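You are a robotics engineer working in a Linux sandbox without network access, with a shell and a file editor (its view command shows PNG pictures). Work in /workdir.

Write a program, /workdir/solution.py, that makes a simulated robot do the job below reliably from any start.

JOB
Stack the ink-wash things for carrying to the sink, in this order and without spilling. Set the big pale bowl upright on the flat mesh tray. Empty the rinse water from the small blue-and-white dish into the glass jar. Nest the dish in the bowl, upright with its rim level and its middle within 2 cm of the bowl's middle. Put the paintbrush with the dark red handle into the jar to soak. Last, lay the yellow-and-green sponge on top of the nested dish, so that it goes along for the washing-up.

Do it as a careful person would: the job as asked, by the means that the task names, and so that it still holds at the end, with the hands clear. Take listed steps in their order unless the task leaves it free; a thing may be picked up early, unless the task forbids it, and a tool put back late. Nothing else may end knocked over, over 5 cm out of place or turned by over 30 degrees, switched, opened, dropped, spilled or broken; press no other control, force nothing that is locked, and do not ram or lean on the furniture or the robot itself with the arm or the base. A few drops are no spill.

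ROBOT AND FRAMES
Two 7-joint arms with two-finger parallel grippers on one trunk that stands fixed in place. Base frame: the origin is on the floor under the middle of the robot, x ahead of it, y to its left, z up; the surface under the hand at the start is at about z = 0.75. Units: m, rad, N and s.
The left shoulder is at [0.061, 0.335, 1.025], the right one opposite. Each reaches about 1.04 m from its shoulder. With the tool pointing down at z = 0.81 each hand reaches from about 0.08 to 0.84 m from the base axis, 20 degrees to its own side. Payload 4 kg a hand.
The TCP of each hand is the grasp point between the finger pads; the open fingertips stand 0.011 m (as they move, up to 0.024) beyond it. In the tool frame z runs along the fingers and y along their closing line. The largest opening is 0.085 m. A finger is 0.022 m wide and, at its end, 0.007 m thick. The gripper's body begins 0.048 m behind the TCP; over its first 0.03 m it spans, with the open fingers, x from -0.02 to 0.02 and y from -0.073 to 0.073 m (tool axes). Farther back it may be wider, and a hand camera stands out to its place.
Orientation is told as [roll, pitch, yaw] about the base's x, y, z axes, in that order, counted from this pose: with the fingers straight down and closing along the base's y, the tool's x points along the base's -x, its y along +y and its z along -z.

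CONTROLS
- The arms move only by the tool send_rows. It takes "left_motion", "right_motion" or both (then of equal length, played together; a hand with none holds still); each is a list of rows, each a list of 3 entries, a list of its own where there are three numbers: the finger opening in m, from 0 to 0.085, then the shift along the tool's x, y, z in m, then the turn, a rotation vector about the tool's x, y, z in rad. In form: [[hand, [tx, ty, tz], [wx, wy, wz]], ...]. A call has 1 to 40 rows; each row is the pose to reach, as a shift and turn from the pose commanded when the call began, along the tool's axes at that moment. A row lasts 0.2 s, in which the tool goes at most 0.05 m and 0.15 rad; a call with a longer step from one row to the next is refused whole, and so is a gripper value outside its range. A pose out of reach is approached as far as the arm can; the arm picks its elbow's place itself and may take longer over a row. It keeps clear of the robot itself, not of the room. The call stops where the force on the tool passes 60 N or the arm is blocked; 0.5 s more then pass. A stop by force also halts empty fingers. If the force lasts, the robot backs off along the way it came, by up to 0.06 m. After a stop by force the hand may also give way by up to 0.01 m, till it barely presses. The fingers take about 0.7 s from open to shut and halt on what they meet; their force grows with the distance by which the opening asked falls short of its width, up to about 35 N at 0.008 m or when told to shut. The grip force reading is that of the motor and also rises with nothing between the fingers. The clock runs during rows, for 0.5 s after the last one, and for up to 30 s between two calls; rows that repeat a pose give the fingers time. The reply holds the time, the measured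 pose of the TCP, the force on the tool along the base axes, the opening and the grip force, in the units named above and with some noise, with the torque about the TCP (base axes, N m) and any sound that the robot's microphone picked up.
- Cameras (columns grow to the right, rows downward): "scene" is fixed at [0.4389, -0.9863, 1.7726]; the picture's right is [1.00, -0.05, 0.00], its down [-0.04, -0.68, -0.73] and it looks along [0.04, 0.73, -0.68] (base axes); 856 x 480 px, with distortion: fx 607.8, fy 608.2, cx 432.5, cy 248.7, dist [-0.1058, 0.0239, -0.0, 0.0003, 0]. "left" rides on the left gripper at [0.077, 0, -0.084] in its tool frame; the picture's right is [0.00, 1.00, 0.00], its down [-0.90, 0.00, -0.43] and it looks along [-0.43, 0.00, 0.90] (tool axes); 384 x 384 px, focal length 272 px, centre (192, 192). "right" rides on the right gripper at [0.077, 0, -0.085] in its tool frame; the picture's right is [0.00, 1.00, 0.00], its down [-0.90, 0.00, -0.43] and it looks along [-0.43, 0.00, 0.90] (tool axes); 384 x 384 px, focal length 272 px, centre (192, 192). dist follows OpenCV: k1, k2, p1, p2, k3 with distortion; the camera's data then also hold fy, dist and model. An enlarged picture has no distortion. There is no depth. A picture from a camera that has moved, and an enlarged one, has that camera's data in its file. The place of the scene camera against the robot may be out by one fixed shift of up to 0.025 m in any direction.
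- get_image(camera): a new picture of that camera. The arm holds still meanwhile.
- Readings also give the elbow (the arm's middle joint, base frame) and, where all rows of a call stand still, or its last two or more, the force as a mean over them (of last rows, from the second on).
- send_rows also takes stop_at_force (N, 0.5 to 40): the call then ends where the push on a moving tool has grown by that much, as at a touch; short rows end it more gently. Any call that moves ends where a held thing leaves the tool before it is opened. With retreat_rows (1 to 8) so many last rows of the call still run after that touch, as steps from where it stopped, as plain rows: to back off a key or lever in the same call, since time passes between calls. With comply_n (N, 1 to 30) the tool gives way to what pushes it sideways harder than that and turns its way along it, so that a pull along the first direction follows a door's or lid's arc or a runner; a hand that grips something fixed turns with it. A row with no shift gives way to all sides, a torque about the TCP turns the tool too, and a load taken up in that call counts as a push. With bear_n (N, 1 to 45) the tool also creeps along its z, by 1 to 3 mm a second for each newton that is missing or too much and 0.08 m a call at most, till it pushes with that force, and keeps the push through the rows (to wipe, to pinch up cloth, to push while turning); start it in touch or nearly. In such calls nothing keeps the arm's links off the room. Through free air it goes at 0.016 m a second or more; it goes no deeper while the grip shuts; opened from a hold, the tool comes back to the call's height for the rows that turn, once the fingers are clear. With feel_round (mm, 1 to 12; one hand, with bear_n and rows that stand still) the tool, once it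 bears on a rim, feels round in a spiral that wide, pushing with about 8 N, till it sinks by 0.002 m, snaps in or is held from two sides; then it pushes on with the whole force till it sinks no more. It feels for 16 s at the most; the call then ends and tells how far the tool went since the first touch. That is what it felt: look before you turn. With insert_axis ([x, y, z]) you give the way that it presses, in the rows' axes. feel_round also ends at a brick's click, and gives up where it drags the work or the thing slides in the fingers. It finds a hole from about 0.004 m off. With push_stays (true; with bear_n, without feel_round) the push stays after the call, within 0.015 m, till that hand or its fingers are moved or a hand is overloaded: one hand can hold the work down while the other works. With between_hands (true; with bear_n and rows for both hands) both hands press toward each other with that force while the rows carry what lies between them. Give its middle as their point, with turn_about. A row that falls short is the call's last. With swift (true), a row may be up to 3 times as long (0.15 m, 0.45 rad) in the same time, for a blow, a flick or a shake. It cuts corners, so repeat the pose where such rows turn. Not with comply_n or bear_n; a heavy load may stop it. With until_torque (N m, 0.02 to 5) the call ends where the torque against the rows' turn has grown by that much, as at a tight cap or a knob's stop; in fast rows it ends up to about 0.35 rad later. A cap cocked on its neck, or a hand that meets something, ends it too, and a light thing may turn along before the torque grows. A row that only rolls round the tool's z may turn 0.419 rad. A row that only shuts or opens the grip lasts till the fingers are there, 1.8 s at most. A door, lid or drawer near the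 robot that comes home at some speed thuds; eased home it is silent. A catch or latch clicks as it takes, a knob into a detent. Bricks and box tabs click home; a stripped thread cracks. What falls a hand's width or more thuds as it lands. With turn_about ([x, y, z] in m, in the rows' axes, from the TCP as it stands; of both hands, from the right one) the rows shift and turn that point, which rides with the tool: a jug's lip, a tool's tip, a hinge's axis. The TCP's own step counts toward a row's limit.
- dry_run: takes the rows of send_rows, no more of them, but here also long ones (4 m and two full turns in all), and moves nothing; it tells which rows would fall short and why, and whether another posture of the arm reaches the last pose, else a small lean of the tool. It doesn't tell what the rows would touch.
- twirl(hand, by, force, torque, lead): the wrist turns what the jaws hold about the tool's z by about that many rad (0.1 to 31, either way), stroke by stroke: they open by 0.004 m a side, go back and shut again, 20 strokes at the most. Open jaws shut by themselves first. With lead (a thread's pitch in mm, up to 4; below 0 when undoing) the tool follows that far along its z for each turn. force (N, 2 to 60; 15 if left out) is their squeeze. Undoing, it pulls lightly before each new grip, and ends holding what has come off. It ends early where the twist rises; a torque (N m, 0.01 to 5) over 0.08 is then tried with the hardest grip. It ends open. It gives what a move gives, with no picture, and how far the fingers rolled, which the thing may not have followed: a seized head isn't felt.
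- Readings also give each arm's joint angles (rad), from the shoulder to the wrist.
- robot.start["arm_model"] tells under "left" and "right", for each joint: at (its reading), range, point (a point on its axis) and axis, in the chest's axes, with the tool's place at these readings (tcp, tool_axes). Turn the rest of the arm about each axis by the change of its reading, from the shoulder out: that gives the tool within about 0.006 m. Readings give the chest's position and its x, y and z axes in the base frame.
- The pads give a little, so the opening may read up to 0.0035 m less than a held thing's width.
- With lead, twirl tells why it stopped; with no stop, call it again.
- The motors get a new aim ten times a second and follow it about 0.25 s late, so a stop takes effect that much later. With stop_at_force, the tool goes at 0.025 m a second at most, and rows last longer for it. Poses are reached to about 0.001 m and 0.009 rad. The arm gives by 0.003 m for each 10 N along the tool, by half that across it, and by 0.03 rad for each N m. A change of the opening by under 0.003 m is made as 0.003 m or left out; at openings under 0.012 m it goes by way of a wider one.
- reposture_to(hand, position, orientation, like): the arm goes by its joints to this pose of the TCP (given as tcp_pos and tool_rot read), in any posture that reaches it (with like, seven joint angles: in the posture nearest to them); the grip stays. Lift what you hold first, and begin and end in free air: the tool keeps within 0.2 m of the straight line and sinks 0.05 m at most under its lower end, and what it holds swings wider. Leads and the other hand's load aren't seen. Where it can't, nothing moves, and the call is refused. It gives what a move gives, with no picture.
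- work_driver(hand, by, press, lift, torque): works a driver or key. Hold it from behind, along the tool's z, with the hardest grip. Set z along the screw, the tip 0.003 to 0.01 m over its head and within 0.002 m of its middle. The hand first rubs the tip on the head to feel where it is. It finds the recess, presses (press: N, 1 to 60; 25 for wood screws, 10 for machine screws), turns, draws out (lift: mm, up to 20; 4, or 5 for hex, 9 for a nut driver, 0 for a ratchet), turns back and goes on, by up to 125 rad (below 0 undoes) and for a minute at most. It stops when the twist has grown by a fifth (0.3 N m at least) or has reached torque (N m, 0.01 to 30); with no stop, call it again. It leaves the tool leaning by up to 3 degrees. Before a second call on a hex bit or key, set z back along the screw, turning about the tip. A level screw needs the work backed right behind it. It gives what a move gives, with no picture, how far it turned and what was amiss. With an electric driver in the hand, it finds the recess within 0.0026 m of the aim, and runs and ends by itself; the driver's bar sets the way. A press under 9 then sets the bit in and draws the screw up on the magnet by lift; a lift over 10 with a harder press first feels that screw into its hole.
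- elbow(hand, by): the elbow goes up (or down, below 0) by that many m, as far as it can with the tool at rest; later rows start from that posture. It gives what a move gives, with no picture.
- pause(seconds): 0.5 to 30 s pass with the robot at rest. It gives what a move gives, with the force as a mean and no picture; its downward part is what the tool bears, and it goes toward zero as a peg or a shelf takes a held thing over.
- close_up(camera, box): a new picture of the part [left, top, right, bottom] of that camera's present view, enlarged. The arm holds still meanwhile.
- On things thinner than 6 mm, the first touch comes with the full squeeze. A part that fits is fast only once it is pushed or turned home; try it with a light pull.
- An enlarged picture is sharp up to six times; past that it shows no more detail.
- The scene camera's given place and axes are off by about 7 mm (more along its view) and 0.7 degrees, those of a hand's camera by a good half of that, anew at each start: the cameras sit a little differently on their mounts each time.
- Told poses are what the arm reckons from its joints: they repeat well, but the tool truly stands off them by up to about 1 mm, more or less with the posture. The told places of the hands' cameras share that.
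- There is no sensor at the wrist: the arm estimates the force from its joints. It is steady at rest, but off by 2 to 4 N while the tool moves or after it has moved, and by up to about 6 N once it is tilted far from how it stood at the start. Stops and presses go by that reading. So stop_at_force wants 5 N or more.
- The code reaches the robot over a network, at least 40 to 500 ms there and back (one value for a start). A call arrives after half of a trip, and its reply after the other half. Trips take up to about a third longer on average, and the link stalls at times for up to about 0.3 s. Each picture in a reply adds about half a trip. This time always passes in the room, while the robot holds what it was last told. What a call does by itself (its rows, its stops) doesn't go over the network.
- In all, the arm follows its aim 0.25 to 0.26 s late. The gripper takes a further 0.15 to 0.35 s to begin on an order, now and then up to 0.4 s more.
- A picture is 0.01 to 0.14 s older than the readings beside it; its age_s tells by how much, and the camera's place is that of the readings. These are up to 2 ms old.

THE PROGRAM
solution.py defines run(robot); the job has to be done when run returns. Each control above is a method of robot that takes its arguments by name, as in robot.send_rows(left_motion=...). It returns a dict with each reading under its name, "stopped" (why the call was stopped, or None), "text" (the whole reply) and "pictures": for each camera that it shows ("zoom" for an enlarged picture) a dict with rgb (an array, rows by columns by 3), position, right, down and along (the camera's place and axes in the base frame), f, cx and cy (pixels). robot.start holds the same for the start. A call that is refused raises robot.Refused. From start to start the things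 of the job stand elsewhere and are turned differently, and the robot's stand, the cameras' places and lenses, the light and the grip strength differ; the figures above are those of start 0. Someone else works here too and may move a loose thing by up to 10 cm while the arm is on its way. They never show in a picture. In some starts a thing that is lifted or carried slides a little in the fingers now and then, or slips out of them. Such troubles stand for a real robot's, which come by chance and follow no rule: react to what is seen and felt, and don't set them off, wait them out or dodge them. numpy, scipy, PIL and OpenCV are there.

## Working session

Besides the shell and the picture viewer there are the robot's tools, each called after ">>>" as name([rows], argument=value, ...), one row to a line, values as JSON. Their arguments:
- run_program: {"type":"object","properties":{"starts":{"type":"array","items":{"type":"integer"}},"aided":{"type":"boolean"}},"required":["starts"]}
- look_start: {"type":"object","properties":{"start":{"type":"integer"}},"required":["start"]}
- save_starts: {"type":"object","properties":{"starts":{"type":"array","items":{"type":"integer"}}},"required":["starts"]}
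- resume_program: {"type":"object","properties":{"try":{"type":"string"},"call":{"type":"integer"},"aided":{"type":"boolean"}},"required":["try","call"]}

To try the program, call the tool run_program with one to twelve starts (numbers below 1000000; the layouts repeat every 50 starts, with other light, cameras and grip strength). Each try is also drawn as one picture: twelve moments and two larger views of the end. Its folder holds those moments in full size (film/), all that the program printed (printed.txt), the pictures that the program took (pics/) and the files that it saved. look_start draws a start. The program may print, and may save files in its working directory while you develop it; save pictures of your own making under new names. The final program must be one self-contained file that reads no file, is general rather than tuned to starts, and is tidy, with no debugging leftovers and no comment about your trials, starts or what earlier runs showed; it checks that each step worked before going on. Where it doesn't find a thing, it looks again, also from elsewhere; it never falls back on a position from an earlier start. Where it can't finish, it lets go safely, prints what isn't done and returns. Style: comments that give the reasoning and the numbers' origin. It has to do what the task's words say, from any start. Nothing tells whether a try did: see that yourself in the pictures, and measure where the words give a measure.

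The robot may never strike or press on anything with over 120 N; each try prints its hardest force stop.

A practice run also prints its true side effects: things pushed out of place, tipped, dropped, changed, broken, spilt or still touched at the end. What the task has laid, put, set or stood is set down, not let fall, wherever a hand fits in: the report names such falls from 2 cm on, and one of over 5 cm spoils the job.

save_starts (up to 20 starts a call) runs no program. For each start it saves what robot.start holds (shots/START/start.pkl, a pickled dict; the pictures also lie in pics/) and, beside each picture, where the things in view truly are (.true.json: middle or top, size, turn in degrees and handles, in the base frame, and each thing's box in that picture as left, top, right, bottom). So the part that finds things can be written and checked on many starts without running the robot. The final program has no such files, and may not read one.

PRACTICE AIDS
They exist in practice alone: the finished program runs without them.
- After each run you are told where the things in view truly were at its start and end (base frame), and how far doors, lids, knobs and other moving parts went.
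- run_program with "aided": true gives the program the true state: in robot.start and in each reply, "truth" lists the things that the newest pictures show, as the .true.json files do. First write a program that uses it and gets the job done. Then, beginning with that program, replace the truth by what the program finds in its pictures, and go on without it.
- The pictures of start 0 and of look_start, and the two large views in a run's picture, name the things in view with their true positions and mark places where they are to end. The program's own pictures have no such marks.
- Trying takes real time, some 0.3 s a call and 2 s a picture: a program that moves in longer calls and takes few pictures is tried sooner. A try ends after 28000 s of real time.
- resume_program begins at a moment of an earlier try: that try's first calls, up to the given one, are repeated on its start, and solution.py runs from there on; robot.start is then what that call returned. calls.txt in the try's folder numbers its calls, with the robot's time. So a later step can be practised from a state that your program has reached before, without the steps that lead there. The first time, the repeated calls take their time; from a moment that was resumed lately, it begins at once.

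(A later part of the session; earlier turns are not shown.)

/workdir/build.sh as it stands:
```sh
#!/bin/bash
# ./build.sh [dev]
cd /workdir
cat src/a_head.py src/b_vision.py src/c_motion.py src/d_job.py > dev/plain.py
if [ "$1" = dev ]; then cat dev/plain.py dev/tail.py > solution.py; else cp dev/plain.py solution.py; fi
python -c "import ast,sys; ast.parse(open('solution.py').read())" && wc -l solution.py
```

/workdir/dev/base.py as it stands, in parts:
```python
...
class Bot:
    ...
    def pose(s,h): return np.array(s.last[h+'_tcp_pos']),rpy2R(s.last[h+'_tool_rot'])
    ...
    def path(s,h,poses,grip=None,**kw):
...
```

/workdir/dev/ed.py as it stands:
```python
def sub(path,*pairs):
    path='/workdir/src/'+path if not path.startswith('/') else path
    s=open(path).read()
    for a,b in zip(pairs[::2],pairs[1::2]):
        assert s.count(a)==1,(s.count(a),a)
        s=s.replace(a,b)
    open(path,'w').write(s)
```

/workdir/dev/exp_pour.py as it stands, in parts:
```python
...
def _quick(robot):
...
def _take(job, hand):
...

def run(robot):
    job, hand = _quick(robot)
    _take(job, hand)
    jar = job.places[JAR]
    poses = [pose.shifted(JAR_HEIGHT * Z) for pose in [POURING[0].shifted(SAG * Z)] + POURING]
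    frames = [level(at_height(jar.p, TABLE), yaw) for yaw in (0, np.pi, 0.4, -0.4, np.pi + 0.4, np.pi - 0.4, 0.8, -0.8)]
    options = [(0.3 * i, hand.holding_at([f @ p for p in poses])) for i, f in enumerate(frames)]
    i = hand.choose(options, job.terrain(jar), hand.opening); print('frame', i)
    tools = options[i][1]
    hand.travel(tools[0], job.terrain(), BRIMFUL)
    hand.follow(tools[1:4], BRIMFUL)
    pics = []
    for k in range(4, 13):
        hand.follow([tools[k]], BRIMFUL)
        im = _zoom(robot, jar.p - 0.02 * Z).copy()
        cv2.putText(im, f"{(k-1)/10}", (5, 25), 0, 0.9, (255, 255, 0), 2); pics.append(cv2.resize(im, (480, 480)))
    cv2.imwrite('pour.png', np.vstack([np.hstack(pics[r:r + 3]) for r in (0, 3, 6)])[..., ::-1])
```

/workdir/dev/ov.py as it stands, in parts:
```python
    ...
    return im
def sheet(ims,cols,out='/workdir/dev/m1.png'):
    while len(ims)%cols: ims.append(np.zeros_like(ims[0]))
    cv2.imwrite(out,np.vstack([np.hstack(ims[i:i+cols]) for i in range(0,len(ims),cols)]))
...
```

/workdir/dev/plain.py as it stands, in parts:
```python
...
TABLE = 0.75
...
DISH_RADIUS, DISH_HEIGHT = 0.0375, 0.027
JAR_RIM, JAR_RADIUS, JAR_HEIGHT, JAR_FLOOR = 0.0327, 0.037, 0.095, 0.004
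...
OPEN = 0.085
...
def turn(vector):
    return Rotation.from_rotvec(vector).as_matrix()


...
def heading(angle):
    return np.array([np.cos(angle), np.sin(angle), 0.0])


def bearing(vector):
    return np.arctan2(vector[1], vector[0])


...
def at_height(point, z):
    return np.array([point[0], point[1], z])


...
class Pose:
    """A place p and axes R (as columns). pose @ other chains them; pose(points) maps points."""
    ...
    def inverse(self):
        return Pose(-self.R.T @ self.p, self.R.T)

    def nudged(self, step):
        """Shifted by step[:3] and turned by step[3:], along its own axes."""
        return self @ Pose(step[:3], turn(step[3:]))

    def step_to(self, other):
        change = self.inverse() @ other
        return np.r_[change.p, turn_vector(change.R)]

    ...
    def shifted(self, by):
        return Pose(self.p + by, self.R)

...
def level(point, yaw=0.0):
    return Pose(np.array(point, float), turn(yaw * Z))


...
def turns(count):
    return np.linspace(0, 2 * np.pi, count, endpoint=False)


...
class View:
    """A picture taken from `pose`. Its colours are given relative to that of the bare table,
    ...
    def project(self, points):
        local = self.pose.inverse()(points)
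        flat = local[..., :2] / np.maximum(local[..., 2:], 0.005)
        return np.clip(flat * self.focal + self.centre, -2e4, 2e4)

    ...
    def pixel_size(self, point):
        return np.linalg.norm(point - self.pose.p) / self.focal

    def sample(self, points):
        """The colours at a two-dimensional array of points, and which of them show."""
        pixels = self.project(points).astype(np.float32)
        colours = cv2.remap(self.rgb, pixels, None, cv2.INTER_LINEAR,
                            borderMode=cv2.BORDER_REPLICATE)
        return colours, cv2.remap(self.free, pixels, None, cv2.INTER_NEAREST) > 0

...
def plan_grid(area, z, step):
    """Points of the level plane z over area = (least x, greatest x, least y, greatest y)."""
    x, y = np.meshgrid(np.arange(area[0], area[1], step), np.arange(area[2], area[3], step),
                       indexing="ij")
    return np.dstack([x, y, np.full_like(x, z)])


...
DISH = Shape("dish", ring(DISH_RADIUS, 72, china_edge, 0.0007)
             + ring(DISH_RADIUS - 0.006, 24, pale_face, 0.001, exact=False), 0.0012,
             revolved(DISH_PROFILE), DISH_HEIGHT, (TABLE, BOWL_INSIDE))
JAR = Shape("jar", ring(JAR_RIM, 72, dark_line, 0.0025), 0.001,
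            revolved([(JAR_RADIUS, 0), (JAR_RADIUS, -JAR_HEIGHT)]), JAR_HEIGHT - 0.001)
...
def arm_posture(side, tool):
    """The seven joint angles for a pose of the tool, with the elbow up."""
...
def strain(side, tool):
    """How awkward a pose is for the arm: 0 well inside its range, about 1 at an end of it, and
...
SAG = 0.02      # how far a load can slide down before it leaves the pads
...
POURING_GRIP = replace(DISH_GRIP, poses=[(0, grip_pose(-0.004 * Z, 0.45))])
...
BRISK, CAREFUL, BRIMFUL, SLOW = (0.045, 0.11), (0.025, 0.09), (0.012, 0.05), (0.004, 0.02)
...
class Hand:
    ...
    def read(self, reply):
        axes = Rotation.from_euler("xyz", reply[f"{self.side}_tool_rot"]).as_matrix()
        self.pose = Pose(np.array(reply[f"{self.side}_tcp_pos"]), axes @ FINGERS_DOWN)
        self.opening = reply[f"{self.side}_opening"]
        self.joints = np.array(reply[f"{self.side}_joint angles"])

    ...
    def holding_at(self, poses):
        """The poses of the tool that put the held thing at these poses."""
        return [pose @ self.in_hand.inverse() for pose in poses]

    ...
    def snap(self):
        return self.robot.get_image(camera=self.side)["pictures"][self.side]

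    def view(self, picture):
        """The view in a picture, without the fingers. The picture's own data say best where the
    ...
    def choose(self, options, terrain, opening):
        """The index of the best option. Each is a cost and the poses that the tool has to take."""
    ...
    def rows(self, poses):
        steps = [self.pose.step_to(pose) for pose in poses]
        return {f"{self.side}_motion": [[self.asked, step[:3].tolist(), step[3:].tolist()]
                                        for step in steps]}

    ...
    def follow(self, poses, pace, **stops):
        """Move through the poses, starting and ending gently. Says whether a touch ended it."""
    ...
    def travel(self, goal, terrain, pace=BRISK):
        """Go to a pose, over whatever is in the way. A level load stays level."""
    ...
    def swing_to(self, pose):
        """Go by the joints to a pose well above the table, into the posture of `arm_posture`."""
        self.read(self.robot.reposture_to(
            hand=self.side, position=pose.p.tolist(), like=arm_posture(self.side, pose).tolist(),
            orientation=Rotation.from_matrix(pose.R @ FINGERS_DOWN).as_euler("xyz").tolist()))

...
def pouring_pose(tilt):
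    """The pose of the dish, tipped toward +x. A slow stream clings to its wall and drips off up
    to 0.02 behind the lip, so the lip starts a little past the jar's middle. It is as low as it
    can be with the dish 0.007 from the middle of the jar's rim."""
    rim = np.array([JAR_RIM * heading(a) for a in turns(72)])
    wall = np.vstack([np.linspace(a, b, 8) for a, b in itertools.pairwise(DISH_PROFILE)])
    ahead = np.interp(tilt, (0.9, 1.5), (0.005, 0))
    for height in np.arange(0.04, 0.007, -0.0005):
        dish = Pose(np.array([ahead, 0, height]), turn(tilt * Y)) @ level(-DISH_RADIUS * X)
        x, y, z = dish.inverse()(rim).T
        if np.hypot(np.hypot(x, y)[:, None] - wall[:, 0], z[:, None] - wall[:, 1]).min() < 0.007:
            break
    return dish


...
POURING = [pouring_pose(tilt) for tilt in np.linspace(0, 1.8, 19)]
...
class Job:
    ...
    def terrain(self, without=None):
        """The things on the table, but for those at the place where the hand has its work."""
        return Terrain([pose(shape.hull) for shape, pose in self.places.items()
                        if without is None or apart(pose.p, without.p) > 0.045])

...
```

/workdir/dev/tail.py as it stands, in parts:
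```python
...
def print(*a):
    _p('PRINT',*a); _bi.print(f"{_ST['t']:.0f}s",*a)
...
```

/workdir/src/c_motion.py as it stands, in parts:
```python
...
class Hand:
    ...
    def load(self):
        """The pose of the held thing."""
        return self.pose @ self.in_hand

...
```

View /workdir/runs/011_start2/pour.png

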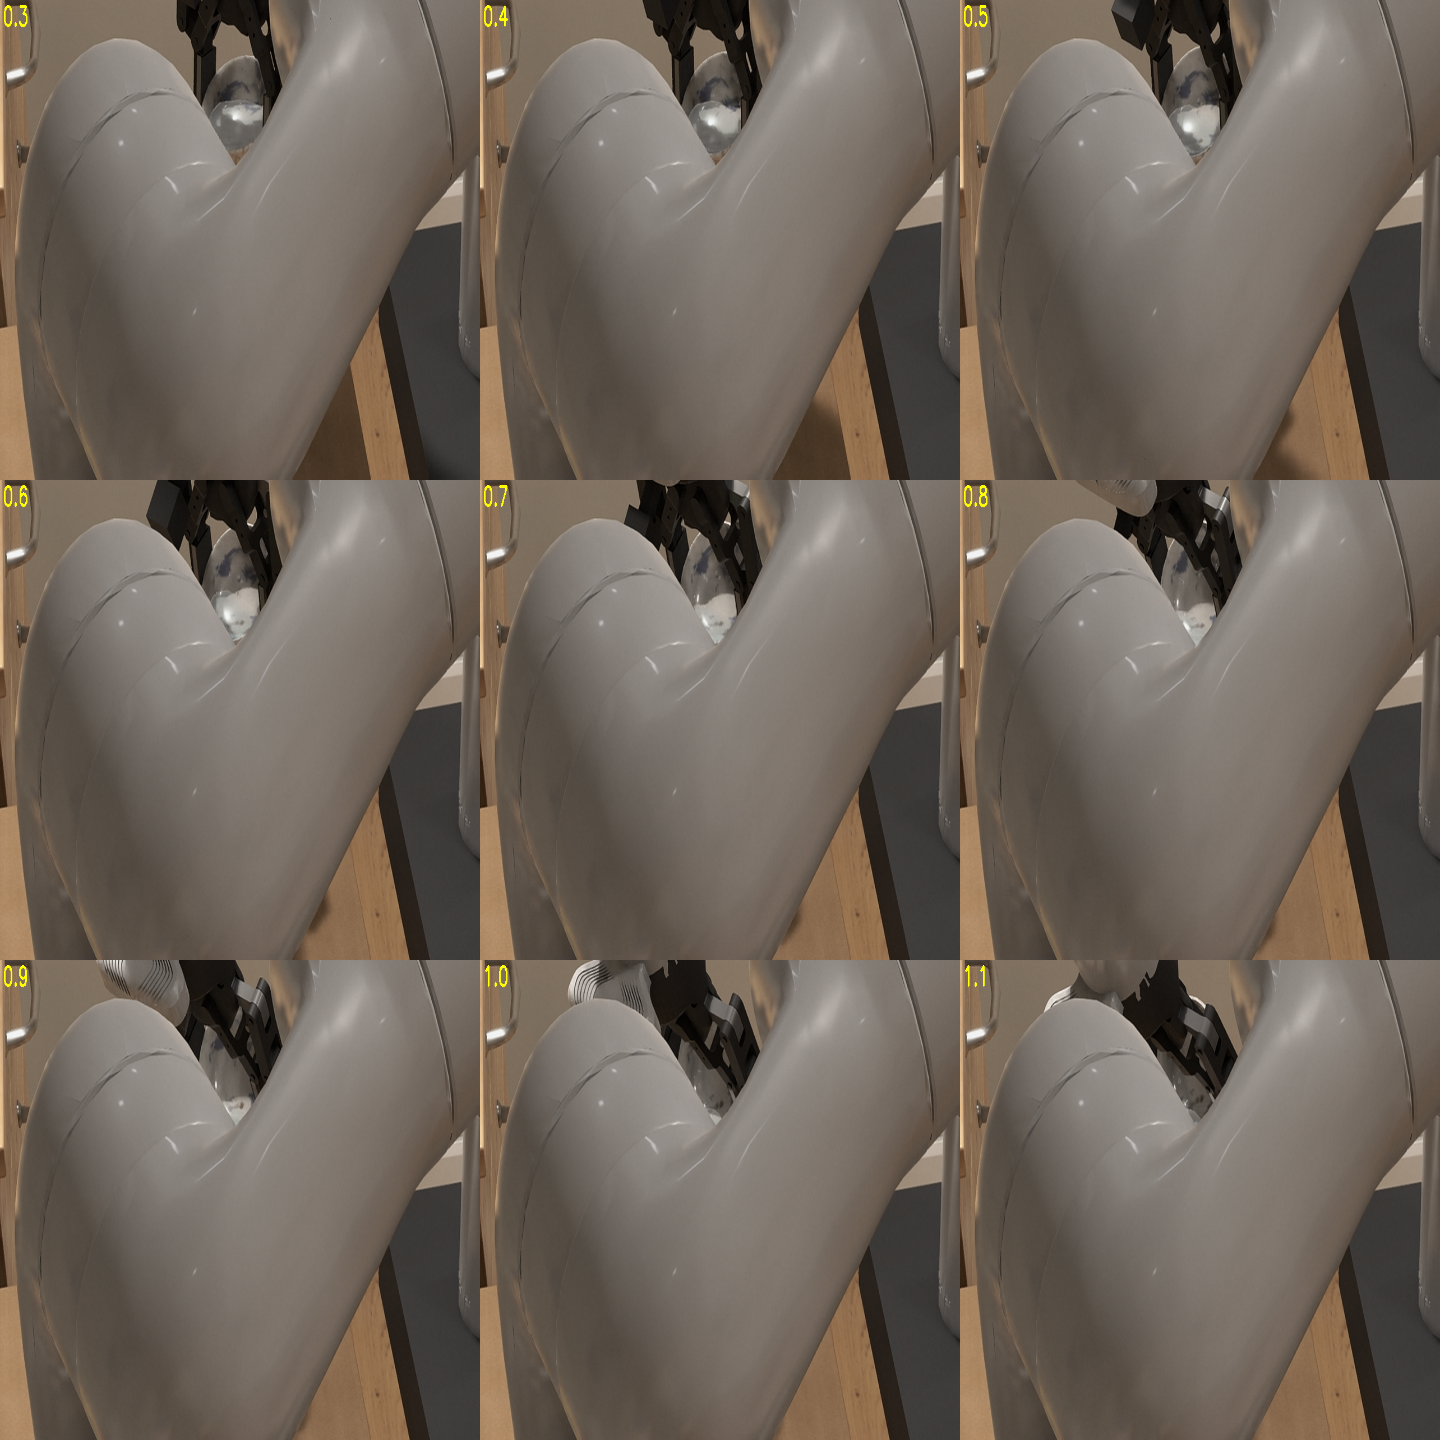

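```bash
cd /workdir && python - <<'EOF'
s=open('dev/exp_pour.py').read()
s=s[:s.index('def run(robot)')]
open('dev/exp_base.py','w').write(s)
open('dev/exp_pour.py','w').write(s+'''
def run(robot):
    job, hand = _quick(robot)
    _take(job, hand)
    jar = job.places[JAR]
    poses = [pose.shifted(JAR_HEIGHT * Z) for pose in [POURING[0].shifted(SAG * Z)] + POURING]
    yaws = (0.8, 0.6, 1.0, 1.2)
    options = [(0.3 * i, hand.holding_at([level(at_height(jar.p, TABLE), y) @ p for p in poses])) for i, y in enumerate(yaws)]
    i = hand.choose(options, job.terrain(jar), hand.opening); print('yaw', yaws[i])
    tools = options[i][1]
    hand.travel(tools[0], job.terrain(), BRIMFUL)
    L = job.left; opts = []
    for d, az, el, roll, up in itertools.product((0.25, 0.3), (0, -0.2, 0.2, -0.4), (0.05, 0.2), turns(12), (0, -0.3, 0.2)):
        back = np.cos(el) * heading(yaws[i] + np.pi / 2 + az) + np.sin(el) * Z
        r = np.cross(-back, Z); r /= np.linalg.norm(r)
        R = np.column_stack([r, np.cross(-back, r), -back]) @ turn(roll * Z) @ turn(up * X)
        opts.append((abs(az) + el, [Pose(jar.p + d * back, R) @ L.mount.inverse()]))
    k = L.choose(opts, job.terrain(), OPEN); g = opts[k][1][0]; print(g.p, opts[k][0], strain('left', g))
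    L.swing_to(g.shifted(0.15 * Z)); L.follow([g], CAREFUL)
    v = L.view(L.snap()); u = v.project(jar.p - 0.01 * Z); h = 0.06 / v.pixel_size(jar.p)
    upv = v.project(jar.p + 0.02 * Z) - u; ang = np.degrees(np.arctan2(upv[0], -upv[1]))
    hand.follow(tools[1:4], BRIMFUL)
    pics = []
    for k in range(4, 13):
        hand.read(robot.send_rows(**hand.rows([hand.pose.nudged(0.5 * hand.pose.step_to(tools[k])), tools[k]])))
        im = robot.close_up(camera='left', box=[int(np.clip(x, 0, 384)) for x in (u[0] - h, u[1] - h, u[0] + h, u[1] + h)])['pictures']['zoom']['rgb']
        im = cv2.resize(im, (420, 420)); im = cv2.warpAffine(im, cv2.getRotationMatrix2D((210, 210), ang, 1), (420, 420))
        cv2.putText(im, f"{(k-1)/10}", (5, 25), 0, 0.9, (255, 255, 0), 2); pics.append(im)
    cv2.imwrite('pour.png', np.vstack([np.hstack(pics[r:r + 3]) for r in (0, 3, 6)])[..., ::-1])
''')
EOF
cat dev/plain.py dev/exp_pour.py > solution.py
```

```text
(no output)
```

>>> run_program(starts=[8], aided=true)

```text
start 8: the program crashed; ended at 41 s after 11 calls; force stops 0; side effects: ink dish is still touched; picture: runs/012_start8/film.png
truly, at the start (base frame, m): water bowl middle [0.422, 0.046, 0.775], turned -98.0 degrees; mesh tray middle [0.396, 0.456, 0.758], turned -83.0 degrees; ink dish middle [0.45, -0.134, 0.763], turned 82.0 degrees; water jar middle [0.432, -0.371, 0.797], turned -38.0 degrees; water bowl top [0.422, 0.046, 0.754], turned -98.0 degrees; wash brush middle [0.587, -0.053, 0.754], turned -87.0 degrees; sponge middle [0.578, -0.352, 0.766]; list card middle [0.655, -0.015, 0.751], turned -95.0 degrees
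truly, at the end (base frame, m): water bowl middle [0.422, 0.046, 0.775], turned -98.0 degrees; mesh tray middle [0.396, 0.456, 0.758], turned -83.0 degrees; ink dish middle [0.42, -0.401, 0.885], turned 46.0 degrees; water jar middle [0.432, -0.371, 0.797], turned -38.0 degrees; water bowl top [0.422, 0.046, 0.754], turned -98.0 degrees; wash brush middle [0.587, -0.053, 0.754], turned -87.0 degrees; sponge middle [0.578, -0.352, 0.766]; wash card middle [0.665, -0.17, 0.751], turned -88.0 degrees; eraser middle [0.67, 0.665, 0.756], turned -18.0 degrees; case of medium leads middle [0.762, 0.571, 0.753], turned -54.0 degrees; flower page middle [0.732, 0.273, 0.764], turned to -0.0 degrees (shut 0.0, open 184.0); sketchbook middle [0.726, 0.272, 0.761], turned -124.0 degrees; sketchbook cover middle [0.73, 0.269, 0.751], turned to -0.0 degrees (shut 0.0, open 90.0); highlighter button middle [0.798, 0.523, 0.757], slid to -0.0 (shut 0.0, open 0.012); soft drawing pencil middle [0.695, 0.724, 0.753], turned -95.0 degrees
truly, parts that move: flower page turns from 0 (shut) to 184 (open) degrees: -0 at the start, -0 to -0 on the way, -0 at the end; sketchbook cover turns from 0 (shut) to 90 (open) degrees: -0 at the start, -0 to -0 on the way, -0 at the end; highlighter button slides from 0 (shut) to 12 (open) mm: -0 at the start, -0 to -0 on the way, -0 at the end
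yaw 1.2
[ 0.24405476 -0.29755029  0.91877877] 0.05 0.2263950062688458
Traceback (most recent call last):
  File "solution.py", line 1378, in run
    L.swing_to(g.shifted(0.15 * Z)); L.follow([g], CAREFUL)
    ~~~~~~~~~~^^^^^^^^^^^^^^^^^^^^^
  File "solution.py", line 894, in swing_to
    self.read(self.robot.reposture_to(
              ~~~~~~~~~~~~~~~~~~~~~~~^
Refused: it found no way there; nothing moved
```

```bash
cd /workdir && python - <<'EOF'
s=open('dev/exp_pour.py').read()
s=s.replace("yaws = (0.8, 0.6, 1.0, 1.2)","yaws = (0.2, 0.0, 0.4, 0.6, -0.3, -0.6)")
s=s.replace("L.swing_to(g.shifted(0.15 * Z)); L.follow([g], CAREFUL)","L.travel(g, job.terrain(), CAREFUL)")
s=s.replace("opts.append((abs(az) + el,","opts.append((abs(az) + el + 3 * abs(arm_posture('left', Pose(jar.p + d * back, R) @ L.mount.inverse())[6] - L.joints[6]) / 6,")
open('dev/exp_pour.py','w').write(s)
EOF
cat dev/plain.py dev/exp_pour.py > solution.py
```

```text
(no output)
```

>>> run_program(starts=[14], aided=true)

```text
start 14: the program crashed; ended at 30 s after 6 calls; force stops 0; side effects: ink dish is still touched; picture: runs/013_start14/film.png
truly, at the start (base frame, m): water bowl middle [0.342, -0.018, 0.775], turned 172.0 degrees; mesh tray middle [0.305, 0.351, 0.758], turned -87.0 degrees; ink dish middle [0.317, -0.189, 0.763], turned 129.0 degrees; water jar middle [0.47, -0.192, 0.797], turned 164.0 degrees; water bowl top [0.342, -0.018, 0.754], turned 172.0 degrees; wash brush middle [0.595, -0.313, 0.754], turned -166.0 degrees; sponge middle [0.835, -0.361, 0.766]
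truly, at the end (base frame, m): water bowl middle [0.342, -0.018, 0.775], turned 172.0 degrees; mesh tray middle [0.305, 0.351, 0.758], turned -87.0 degrees; ink dish middle [0.317, -0.189, 0.793], turned 129.0 degrees; water jar middle [0.47, -0.192, 0.797], turned 164.0 degrees; water bowl top [0.342, -0.018, 0.754], turned 172.0 degrees; wash brush middle [0.595, -0.313, 0.754], turned -166.0 degrees; sponge middle [0.835, -0.361, 0.766]; wash card middle [0.615, -0.17, 0.751], turned -88.0 degrees; list card middle [0.605, -0.015, 0.751], turned -95.0 degrees; eraser middle [0.62, 0.665, 0.756], turned -18.0 degrees; case of medium leads middle [0.712, 0.571, 0.753], turned -54.0 degrees; flower page middle [0.682, 0.273, 0.764], turned to -0.0 degrees (shut 0.0, open 184.0); sketchbook middle [0.676, 0.272, 0.761], turned -124.0 degrees; sketchbook cover middle [0.68, 0.269, 0.751], turned to -0.0 degrees (shut 0.0, open 90.0); mixing tile middle [0.728, -0.165, 0.753], turned -93.0 degrees; soft drawing pencil middle [0.645, 0.724, 0.753], turned -95.0 degrees
truly, parts that move: flower page turns from 0 (shut) to 184 (open) degrees: -0 at the start, -0 to -0 on the way, -0 at the end; sketchbook cover turns from 0 (shut) to 90 (open) degrees: -0 at the start, -0 to -0 on the way, -0 at the end
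Traceback (most recent call last):
  File "solution.py", line 1368, in run
    i = hand.choose(options, job.terrain(jar), hand.opening); print('yaw', yaws[i])
  File "solution.py", line 779, in choose
    require(best is not None, f"the {self.side} hand cannot get there")
    ~~~~~~~^^^^^^^^^^^^^^^^^^^^^^^^^^^^^^^^^^^^^^^^^^^^^^^^^^^^^^^^^^^^
  File "solution.py", line 57, in require
    raise Trouble(complaint)
<run_path>.Trouble: the right hand cannot get there
```

```bash
cd /workdir && python - <<'EOF'
s=open('dev/exp_pour.py').read()
s=s.replace("yaws = (0.2, 0.0, 0.4, 0.6, -0.3, -0.6)","yaws = (0.0, 0.2, 0.4, -0.2, -0.4, 0.6, np.pi, np.pi-0.3, np.pi+0.3, np.pi-0.6); poses = poses[:13]")
s=s.replace("(0.3 * i, hand","(0.05 * i, hand").replace("heading(yaws[i] + np.pi / 2 + az)","heading(yaws[i] + np.pi / 2 * np.sign(np.cos(yaws[i])) + az)")
open('dev/exp_pour.py','w').write(s)
import sys; sys.path.insert(0,'dev')
from plain import *
inh=POURING_GRIP.poses[0][1].inverse()
for jar in ((0.447,-0.099),(0.47,-0.192),(0.462,-0.311)):
  print([round(max(strain('right',level((*jar,TABLE+JAR_HEIGHT),y)@p@inh.inverse()) for p in POURING[:12]),1) for y in (0.0, 0.2, 0.4, -0.2, -0.4, 0.6, np.pi, np.pi-0.3, np.pi+0.3, np.pi-0.6)])
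EOF
cat dev/plain.py dev/exp_pour.py > solution.py
```

```text
[np.float64(0.3), np.float64(0.6), np.float64(1.1), np.float64(0.1), np.float64(0.0), np.float64(2.0), np.float64(0.8), np.float64(0.5), np.float64(3.7), np.float64(0.3)]
[np.float64(0.8), np.float64(1.3), np.float64(2.8), np.float64(0.3), np.float64(0.1), np.float64(0.9), np.float64(2.1), np.float64(0.7), np.float64(25.5), np.float64(0.5)]
[np.float64(5.2), np.float64(1.8), np.float64(1.1), np.float64(1.4), np.float64(0.8), np.float64(0.5), np.float64(25.2), np.float64(2.1), np.float64(3.9), np.float64(0.7)]
```

>>> run_program(starts=[11], aided=true)

```text
start 11: the program ran to its end; ended at 73 s after 32 calls; force stops 0; side effects: ink dish tipped; ink dish is still touched; picture: runs/014_start11/film.png
truly, at the start (base frame, m): water bowl middle [0.385, 0.099, 0.775], turned -102.0 degrees; mesh tray middle [0.374, 0.393, 0.758], turned 87.0 degrees; ink dish middle [0.383, -0.277, 0.763], turned 142.0 degrees; water jar middle [0.447, -0.099, 0.797], turned -70.0 degrees; water bowl top [0.385, 0.099, 0.754], turned -102.0 degrees; wash brush middle [0.583, -0.239, 0.754], turned 77.0 degrees; sponge middle [0.776, -0.334, 0.766]
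truly, at the end (base frame, m): water bowl middle [0.385, 0.099, 0.775], turned -102.0 degrees; mesh tray middle [0.374, 0.393, 0.758], turned 87.0 degrees; ink dish middle [0.422, -0.089, 0.881], turned 32.0 degrees; water jar middle [0.447, -0.099, 0.797], turned -70.0 degrees; water bowl top [0.385, 0.099, 0.754], turned -102.0 degrees; wash brush middle [0.583, -0.239, 0.754], turned 77.0 degrees; sponge middle [0.776, -0.334, 0.766]; list card middle [0.655, 0.035, 0.751], turned -95.0 degrees; wash card middle [0.665, -0.12, 0.751], turned -88.0 degrees; swatch card middle [0.775, 0.055, 0.751], turned -86.0 degrees; flower page middle [0.732, 0.323, 0.764], turned to -0.0 degrees (shut 0.0, open 184.0); sketchbook middle [0.726, 0.322, 0.761], turned -124.0 degrees; sketchbook cover middle [0.73, 0.319, 0.751], turned to -0.0 degrees (shut 0.0, open 90.0); mixing tile middle [0.778, -0.115, 0.753], turned -93.0 degrees; pen cap middle [0.828, 0.238, 0.757], turned 24.0 degrees; pink ink brush pen middle [0.804, 0.303, 0.769], turned 24.0 degrees
truly, parts that move: flower page turns from 0 (shut) to 184 (open) degrees: -0 at the start, -0 to -0 on the way, -0 at the end; sketchbook cover turns from 0 (shut) to 90 (open) degrees: -0 at the start, -0 to -0 on the way, -0 at the end
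yaw -0.4
[0.47471525 0.11013883 0.88634717] 0.19475141841246774 0.0
```

View /workdir/runs/014_start11/pour.png

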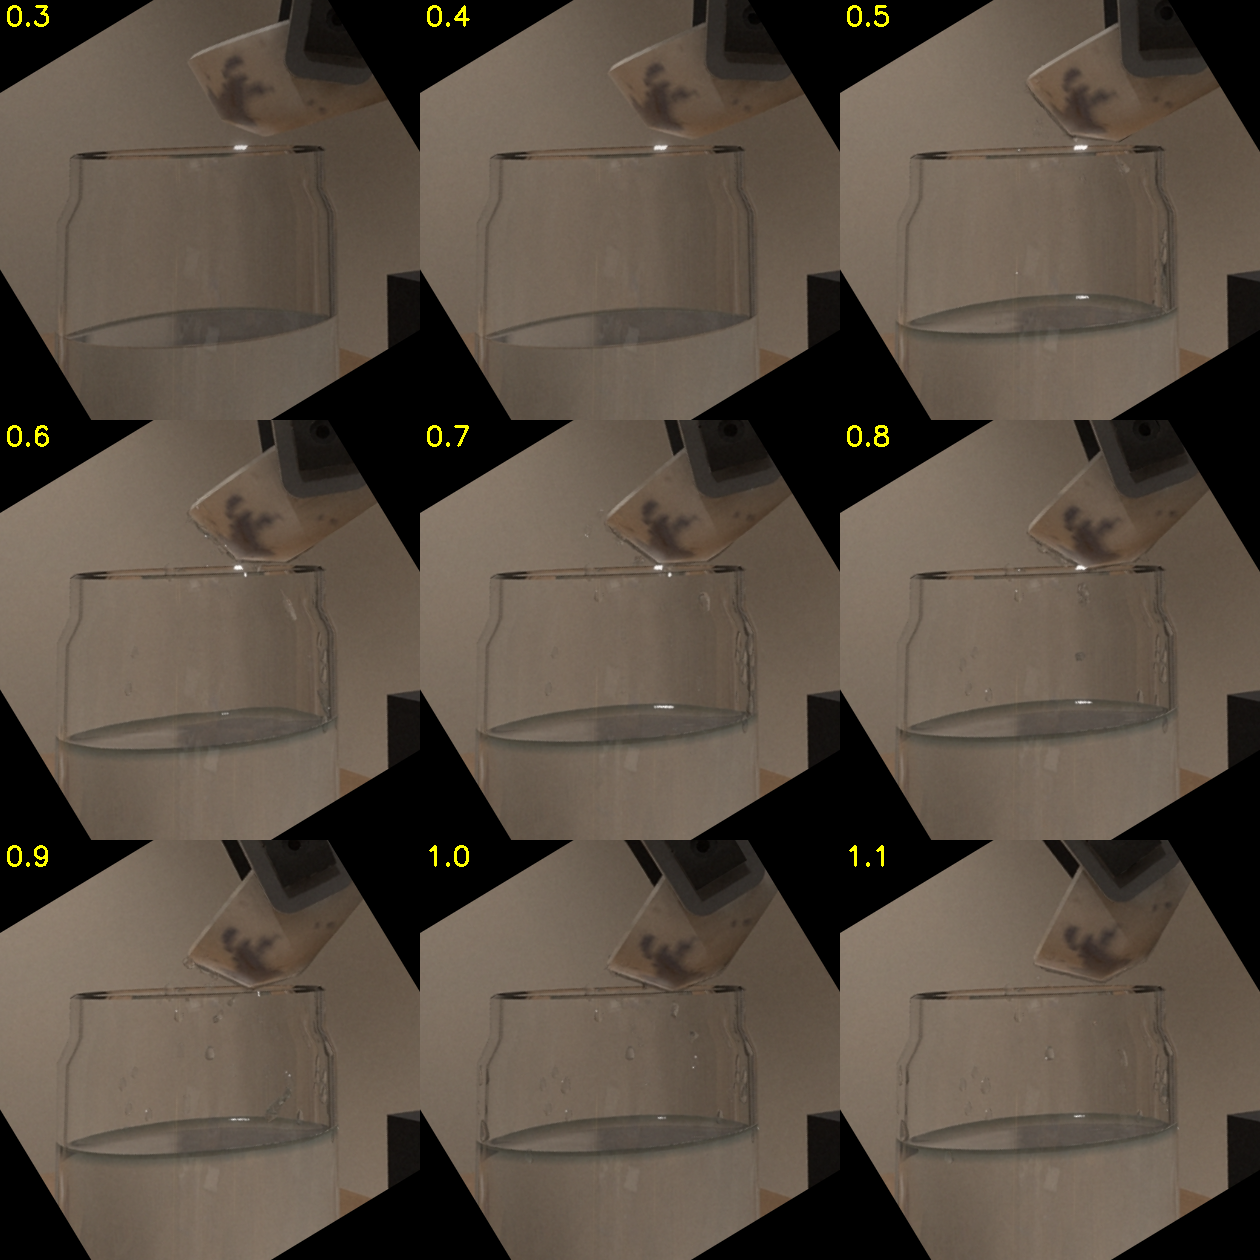

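```bash
cd /workdir && python - <<'EOF'
import sys; sys.path.insert(0,'dev')
from ed import sub
sub('d_job.py',
'''    """The pose of the dish, tipped toward +x. A slow stream clings to its wall and drips off up
    to 0.02 behind the lip, so the lip starts a little past the jar's middle. It is as low as it
    can be with the dish 0.007 from the middle of the jar's rim."""''',
'''    """The pose of the dish, tipped toward +x. The water clings to its wall down to the foot,
    0.025 behind the lip, and leaves it backward; so the lip is well past the jar's middle while
    water runs. The dish is as low as it can be, 0.007 from the middle of the jar's rim."""''',
"(0.9, 1.5), (0.005, 0))","(1.1, 1.6), (0.018, 0.005))")
s=open('dev/exp_base.py').read()
open('dev/exp_pour2.py','w').write(s+'''
def run(robot):
    job, hand = _quick(robot)
    _take(job, hand)
    jar = job.places[JAR]
    poses = [pose.shifted(JAR_HEIGHT * Z) for pose in [POURING[0].shifted(SAG * Z)] + POURING]
    options = [(0, hand.holding_at([level(at_height(jar.p, TABLE), y) @ p for p in poses])) for y in turns(24)]
    tools = options[hand.choose(options, job.terrain(jar), hand.opening)][1]
    hand.travel(tools[0], job.terrain(), BRIMFUL); tools = tools[1:]
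    reached = 0
    for end, pace in ((0, BRIMFUL), (4, SLOW), (8, SLOW), (12, SLOW), (18, BRIMFUL)):
        hand.follow(tools[reached:end + 1], pace); reached = end
    robot.pause(seconds=2)
    hand.follow(tools[::-1], CAREFUL)
''')
EOF
./build.sh; python - <<'EOF'
import sys; sys.path.insert(0,'/workdir/dev')
from plain import *
for p in POURING[::2]: print(np.round(p(DISH_RADIUS*X),4), 'lowest', round(p(DISH.hull)[:,2].min(),4))
EOF
sed 's/(0.018, 0.005))/(0.027, 0.014))/' dev/plain.py | cat - dev/exp_pour2.py > solution.py
```

```text
1331 solution.py
[0.018  0.     0.0335] lowest 0.0065
[0.018 0.    0.026] lowest 0.0026
[0.018 0.    0.019] lowest 0.0002
[0.018  0.     0.0125] lowest -0.0025
[0.018  0.     0.0075] lowest -0.0031
[0.018  0.     0.0075] lowest 0.001
[0.0154 0.     0.0075] lowest 0.0048
[0.0102 0.     0.0075] lowest 0.0074
[0.005  0.     0.0075] lowest 0.0075
[0.005  0.     0.0075] lowest 0.0075
```

>>> run_program(starts=[2,13,15,8], aided=true)

```text
start 2: the program ran to its end; ended at 85 s after 17 calls; force stops 0; side effects: ink dish is still touched; something was spilt; picture: runs/015_start2/film.png
truly, at the start (base frame, m): water bowl middle [0.302, 0.047, 0.775], turned 25.0 degrees; mesh tray middle [0.281, 0.392, 0.758], turned -62.0 degrees; ink dish middle [0.28, -0.145, 0.763], turned 57.0 degrees; water jar middle [0.338, -0.383, 0.797], turned -102.0 degrees; water bowl top [0.302, 0.047, 0.754], turned 25.0 degrees; wash brush middle [0.773, -0.355, 0.754], turned 119.0 degrees; sponge middle [0.459, -0.335, 0.766]; list card middle [0.555, -0.015, 0.751], turned -95.0 degrees
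truly, at the end (base frame, m): water bowl middle [0.302, 0.047, 0.775], turned 25.0 degrees; mesh tray middle [0.281, 0.392, 0.758], turned -62.0 degrees; ink dish middle [0.336, -0.393, 0.864], turned -18.0 degrees; water jar middle [0.338, -0.383, 0.797], turned -102.0 degrees; water bowl top [0.302, 0.047, 0.754], turned 25.0 degrees; wash brush middle [0.773, -0.355, 0.754], turned 119.0 degrees; sponge middle [0.459, -0.335, 0.766]; wash card middle [0.565, -0.17, 0.751], turned -88.0 degrees; case of medium leads middle [0.662, 0.571, 0.753], turned -54.0 degrees; highlighter button middle [0.698, 0.523, 0.757], slid to -0.0 (shut 0.0, open 0.012); flower page middle [0.632, 0.273, 0.764], turned to -0.0 degrees (shut 0.0, open 184.0); sketchbook middle [0.626, 0.272, 0.761], turned -124.0 degrees; sketchbook cover middle [0.63, 0.269, 0.751], turned to -0.0 degrees (shut 0.0, open 90.0); mechanical pencil middle [0.737, 0.541, 0.754], turned -97.0 degrees; highlighter middle [0.763, 0.499, 0.756], turned -107.0 degrees; rubber stamp middle [0.69, -0.61, 0.839], turned -84.0 degrees
truly, parts that move: highlighter button slides from 0 (shut) to 12 (open) mm: -0 at the start, -0 to -0 on the way, -0 at the end; flower page turns from 0 (shut) to 184 (open) degrees: -0 at the start, -0 to -0 on the way, -0 at the end; sketchbook cover turns from 0 (shut) to 90 (open) degrees: -0 at the start, -0 to -0 on the way, -0 at the end

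start 13: the program ran to its end; ended at 80 s after 17 calls; force stops 0; side effects: spilled 3 ml or g; ink dish is still touched; something was spilt; picture: runs/015_start13/film.png
truly, at the start (base frame, m): water bowl middle [0.402, 0.192, 0.775], turned -178.0 degrees; mesh tray middle [0.379, 0.513, 0.758], turned 92.0 degrees; ink dish middle [0.482, -0.081, 0.763], turned -117.0 degrees; water jar middle [0.369, -0.303, 0.797], turned -101.0 degrees; water bowl top [0.402, 0.192, 0.754], turned -178.0 degrees; wash brush middle [0.527, -0.252, 0.754], turned 89.0 degrees; sponge middle [0.763, -0.293, 0.766]; list card middle [0.605, 0.035, 0.751], turned -95.0 degrees
truly, at the end (base frame, m): water bowl middle [0.402, 0.192, 0.775], turned -178.0 degrees; mesh tray middle [0.379, 0.513, 0.758], turned 92.0 degrees; ink dish middle [0.366, -0.313, 0.865], turned -151.0 degrees; water jar middle [0.369, -0.303, 0.797], turned -101.0 degrees; water bowl top [0.402, 0.192, 0.754], turned -178.0 degrees; wash brush middle [0.527, -0.252, 0.754], turned 89.0 degrees; sponge middle [0.763, -0.293, 0.766]; wash card middle [0.615, -0.12, 0.751], turned -88.0 degrees; flower page middle [0.682, 0.323, 0.764], turned to -0.0 degrees (shut 0.0, open 184.0); sketchbook middle [0.676, 0.322, 0.761], turned -124.0 degrees; sketchbook cover middle [0.68, 0.319, 0.751], turned to -0.0 degrees (shut 0.0, open 90.0); eraser middle [0.62, 0.715, 0.756], turned -18.0 degrees; case of medium leads middle [0.712, 0.621, 0.753], turned -54.0 degrees; mixing tile middle [0.728, -0.115, 0.753], turned -93.0 degrees; pink ink brush pen middle [0.754, 0.303, 0.769], turned 24.0 degrees; list card middle [0.605, 0.035, 0.751], turned -95.0 degrees
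truly, parts that move: flower page turns from 0 (shut) to 184 (open) degrees: -0 at the start, -0 to -0 on the way, -0 at the end; sketchbook cover turns from 0 (shut) to 90 (open) degrees: -0 at the start, -0 to -0 on the way, -0 at the end

start 15: the program ran to its end; ended at 78 s after 16 calls; force stops 0; side effects: ink dish is still touched; something was spilt; picture: runs/015_start15/film.png
truly, at the start (base frame, m): water bowl middle [0.372, 0.084, 0.775], turned 68.0 degrees; mesh tray middle [0.338, 0.415, 0.758], turned 42.0 degrees; ink dish middle [0.38, -0.354, 0.763], turned 159.0 degrees; water jar middle [0.265, -0.174, 0.797], turned -33.0 degrees; water bowl top [0.372, 0.084, 0.754], turned 68.0 degrees; wash brush middle [0.488, -0.219, 0.754], turned 99.0 degrees; sponge middle [0.85, -0.273, 0.766]; wash card middle [0.565, -0.17, 0.751], turned -88.0 degrees; list card middle [0.555, -0.015, 0.751], turned -95.0 degrees
truly, at the end (base frame, m): water bowl middle [0.372, 0.084, 0.775], turned 68.0 degrees; mesh tray middle [0.338, 0.415, 0.758], turned 42.0 degrees; ink dish middle [0.259, -0.165, 0.864], turned -156.0 degrees; water jar middle [0.265, -0.174, 0.797], turned -33.0 degrees; water bowl top [0.372, 0.084, 0.754], turned 68.0 degrees; wash brush middle [0.488, -0.219, 0.754], turned 99.0 degrees; sponge middle [0.85, -0.273, 0.766]; wash card middle [0.565, -0.17, 0.751], turned -88.0 degrees; list card middle [0.555, -0.015, 0.751], turned -95.0 degrees; flower page middle [0.632, 0.273, 0.764], turned to -0.0 degrees (shut 0.0, open 184.0); sketchbook middle [0.626, 0.272, 0.761], turned -124.0 degrees; sketchbook cover middle [0.63, 0.269, 0.751], turned to -0.0 degrees (shut 0.0, open 90.0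); pink ink brush pen middle [0.704, 0.253, 0.769], turned 24.0 degrees; pen cap middle [0.765, 0.326, 0.755], turned -171.0 degrees; mixing tile middle [0.678, -0.165, 0.753], turned -93.0 degrees
truly, parts that move: flower page turns from 0 (shut) to 184 (open) degrees: -0 at the start, -0 to -0 on the way, -0 at the end; sketchbook cover turns from 0 (shut) to 90 (open) degrees: -0 at the start, -0 to -0 on the way, -0 at the end

start 8: the program ran to its end; ended at 78 s after 17 calls; force stops 0; side effects: ink dish is still touched; something was spilt; picture: runs/015_start8/film.png
truly, at the start (base frame, m): water bowl middle [0.422, 0.046, 0.775], turned -98.0 degrees; mesh tray middle [0.396, 0.456, 0.758], turned -83.0 degrees; ink dish middle [0.45, -0.134, 0.763], turned 82.0 degrees; water jar middle [0.432, -0.371, 0.797], turned -38.0 degrees; water bowl top [0.422, 0.046, 0.754], turned -98.0 degrees; wash brush middle [0.587, -0.053, 0.754], turned -87.0 degrees; sponge middle [0.578, -0.352, 0.766]; list card middle [0.655, -0.015, 0.751], turned -95.0 degrees
truly, at the end (base frame, m): water bowl middle [0.422, 0.046, 0.775], turned -98.0 degrees; mesh tray middle [0.396, 0.456, 0.758], turned -83.0 degrees; ink dish middle [0.43, -0.381, 0.865], turned 52.0 degrees; water jar middle [0.432, -0.371, 0.797], turned -38.0 degrees; water bowl top [0.422, 0.046, 0.754], turned -98.0 degrees; wash brush middle [0.587, -0.053, 0.754], turned -87.0 degrees; sponge middle [0.578, -0.352, 0.766]; wash card middle [0.665, -0.17, 0.751], turned -88.0 degrees; eraser middle [0.67, 0.665, 0.756], turned -18.0 degrees; case of medium leads middle [0.762, 0.571, 0.753], turned -54.0 degrees; mixing tile middle [0.778, -0.165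, 0.753], turned -93.0 degrees; flower page middle [0.732, 0.273, 0.764], turned to -0.0 degrees (shut 0.0, open 184.0); sketchbook middle [0.726, 0.272, 0.761], turned -124.0 degrees; sketchbook cover middle [0.73, 0.269, 0.751], turned to -0.0 degrees (shut 0.0, open 90.0); highlighter button middle [0.798, 0.523, 0.757], slid to -0.0 (shut 0.0, open 0.012); soft drawing pencil middle [0.695, 0.724, 0.753], turned -95.0 degrees
truly, parts that move: flower page turns from 0 (shut) to 184 (open) degrees: -0 at the start, -0 to -0 on the way, -0 at the end; sketchbook cover turns from 0 (shut) to 90 (open) degrees: -0 at the start, -0 to -0 on the way, -0 at the end; highlighter button slides from 0 (shut) to 12 (open) mm: -0 at the start, -0 to -0 on the way, -0 at the end
```

```bash
cd /workdir && python - <<'EOF'
import pickle
L=pickle.load(open('runs/010_start13/log.pkl','rb'))
for i in (21,25,27):
    print(L[i]['truth']['ink dish']); print(L[i]['truth']['water jar'])
EOF
tail -3 runs/015_start13/calls.txt | cut -c1-300; python -c "
from PIL import Image; print(Image.open('runs/015_start13/film.png').size, Image.open('runs/015_start13/film/'+sorted(__import__('os').listdir('runs/015_start13/film'))[-1]).size)"
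```

```text
{'name': 'ink dish', 'centre': [0.361, -0.334, 0.885], 'size': [0.076, 0.074, 0.027], 'yaw': -147.0, 'tilt': 0, 'foot_top_z': [0.871, 0.899], 'at': 21}
{'name': 'water jar', 'centre': [0.369, -0.303, 0.797], 'size': [0.074, 0.074, 0.095], 'yaw': -101.0, 'tilt': 0, 'foot_top_z': [0.75, 0.845], 'at': 21}
{'name': 'ink dish', 'centre': [0.359, -0.326, 0.879], 'size': [0.076, 0.074, 0.027], 'yaw': -173.0, 'tilt': 67, 'foot_top_z': [0.825, 0.933], 'at': 25}
{'name': 'water jar', 'centre': [0.369, -0.303, 0.797], 'size': [0.074, 0.074, 0.095], 'yaw': -101.0, 'tilt': 0, 'foot_top_z': [0.75, 0.845], 'at': 25}
{'name': 'ink dish', 'centre': [0.357, -0.332, 0.861], 'size': [0.076, 0.074, 0.027], 'yaw': -152.0, 'tilt': 2, 'foot_top_z': [0.846, 0.876], 'at': 27}
{'name': 'water jar', 'centre': [0.369, -0.303, 0.797], 'size': [0.074, 0.074, 0.095], 'yaw': -101.0, 'tilt': 0, 'foot_top_z': [0.75, 0.845], 'at': 27}
15 69.8 s send_rows
16 72.4 s pause
17 79.7 s send_rows
(1280, 1000) (640, 400)
```

```bash
cd /workdir && cat > dev/spill.py <<'EOF'
import sys, pickle, re, numpy as np, cv2
sys.path.insert(0,'dev')
from plain import *
tiles=[]
for r in sys.argv[1:]:
    L=pickle.load(open(f'runs/{r}/log.pkl','rb'))
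    txt=open(f'runs/{r}/dev.txt').read()
    after=txt[txt.index('> inspect_jar'):]
    idx=[int(m) for m in re.findall(r'#(\d+) fit jar',after)][0]
    jar=np.array(L[idx]['truth']['water jar']['centre'])
    loads=[f for e in L for f in e['fits'] if f[0]=='load' and f[1]=='dish' and f[4][2,2]<0.8]
    yaw=bearing(loads[0][4][:,2])
    e=L[idx]; p,R,tc=e['view']
    v=View(e['pic'],Pose(p,R),tc); v.rgb=e['pic']['rgb'].astype(np.float32)
    g=plan_grid((-0.1,0.1,-0.1,0.1),0,0.2/380)
    im=v.sample(level(at_height(jar,TABLE),yaw)(g))[0].astype(np.uint8).transpose(1,0,2)[::-1].copy()
    cv2.putText(im,r,(5,18),0,0.6,(255,255,0),1); tiles.append(im[:380,:380])
while len(tiles)%4: tiles.append(tiles[0]*0)
cv2.imwrite('dev/m1.png',np.vstack([np.hstack(tiles[i:i+4]) for i in range(0,len(tiles),4)])[...,::-1])
EOF
python dev/spill.py 010_start{2,13,15,8,5,10,3,11}
```

```text
(no output)
```

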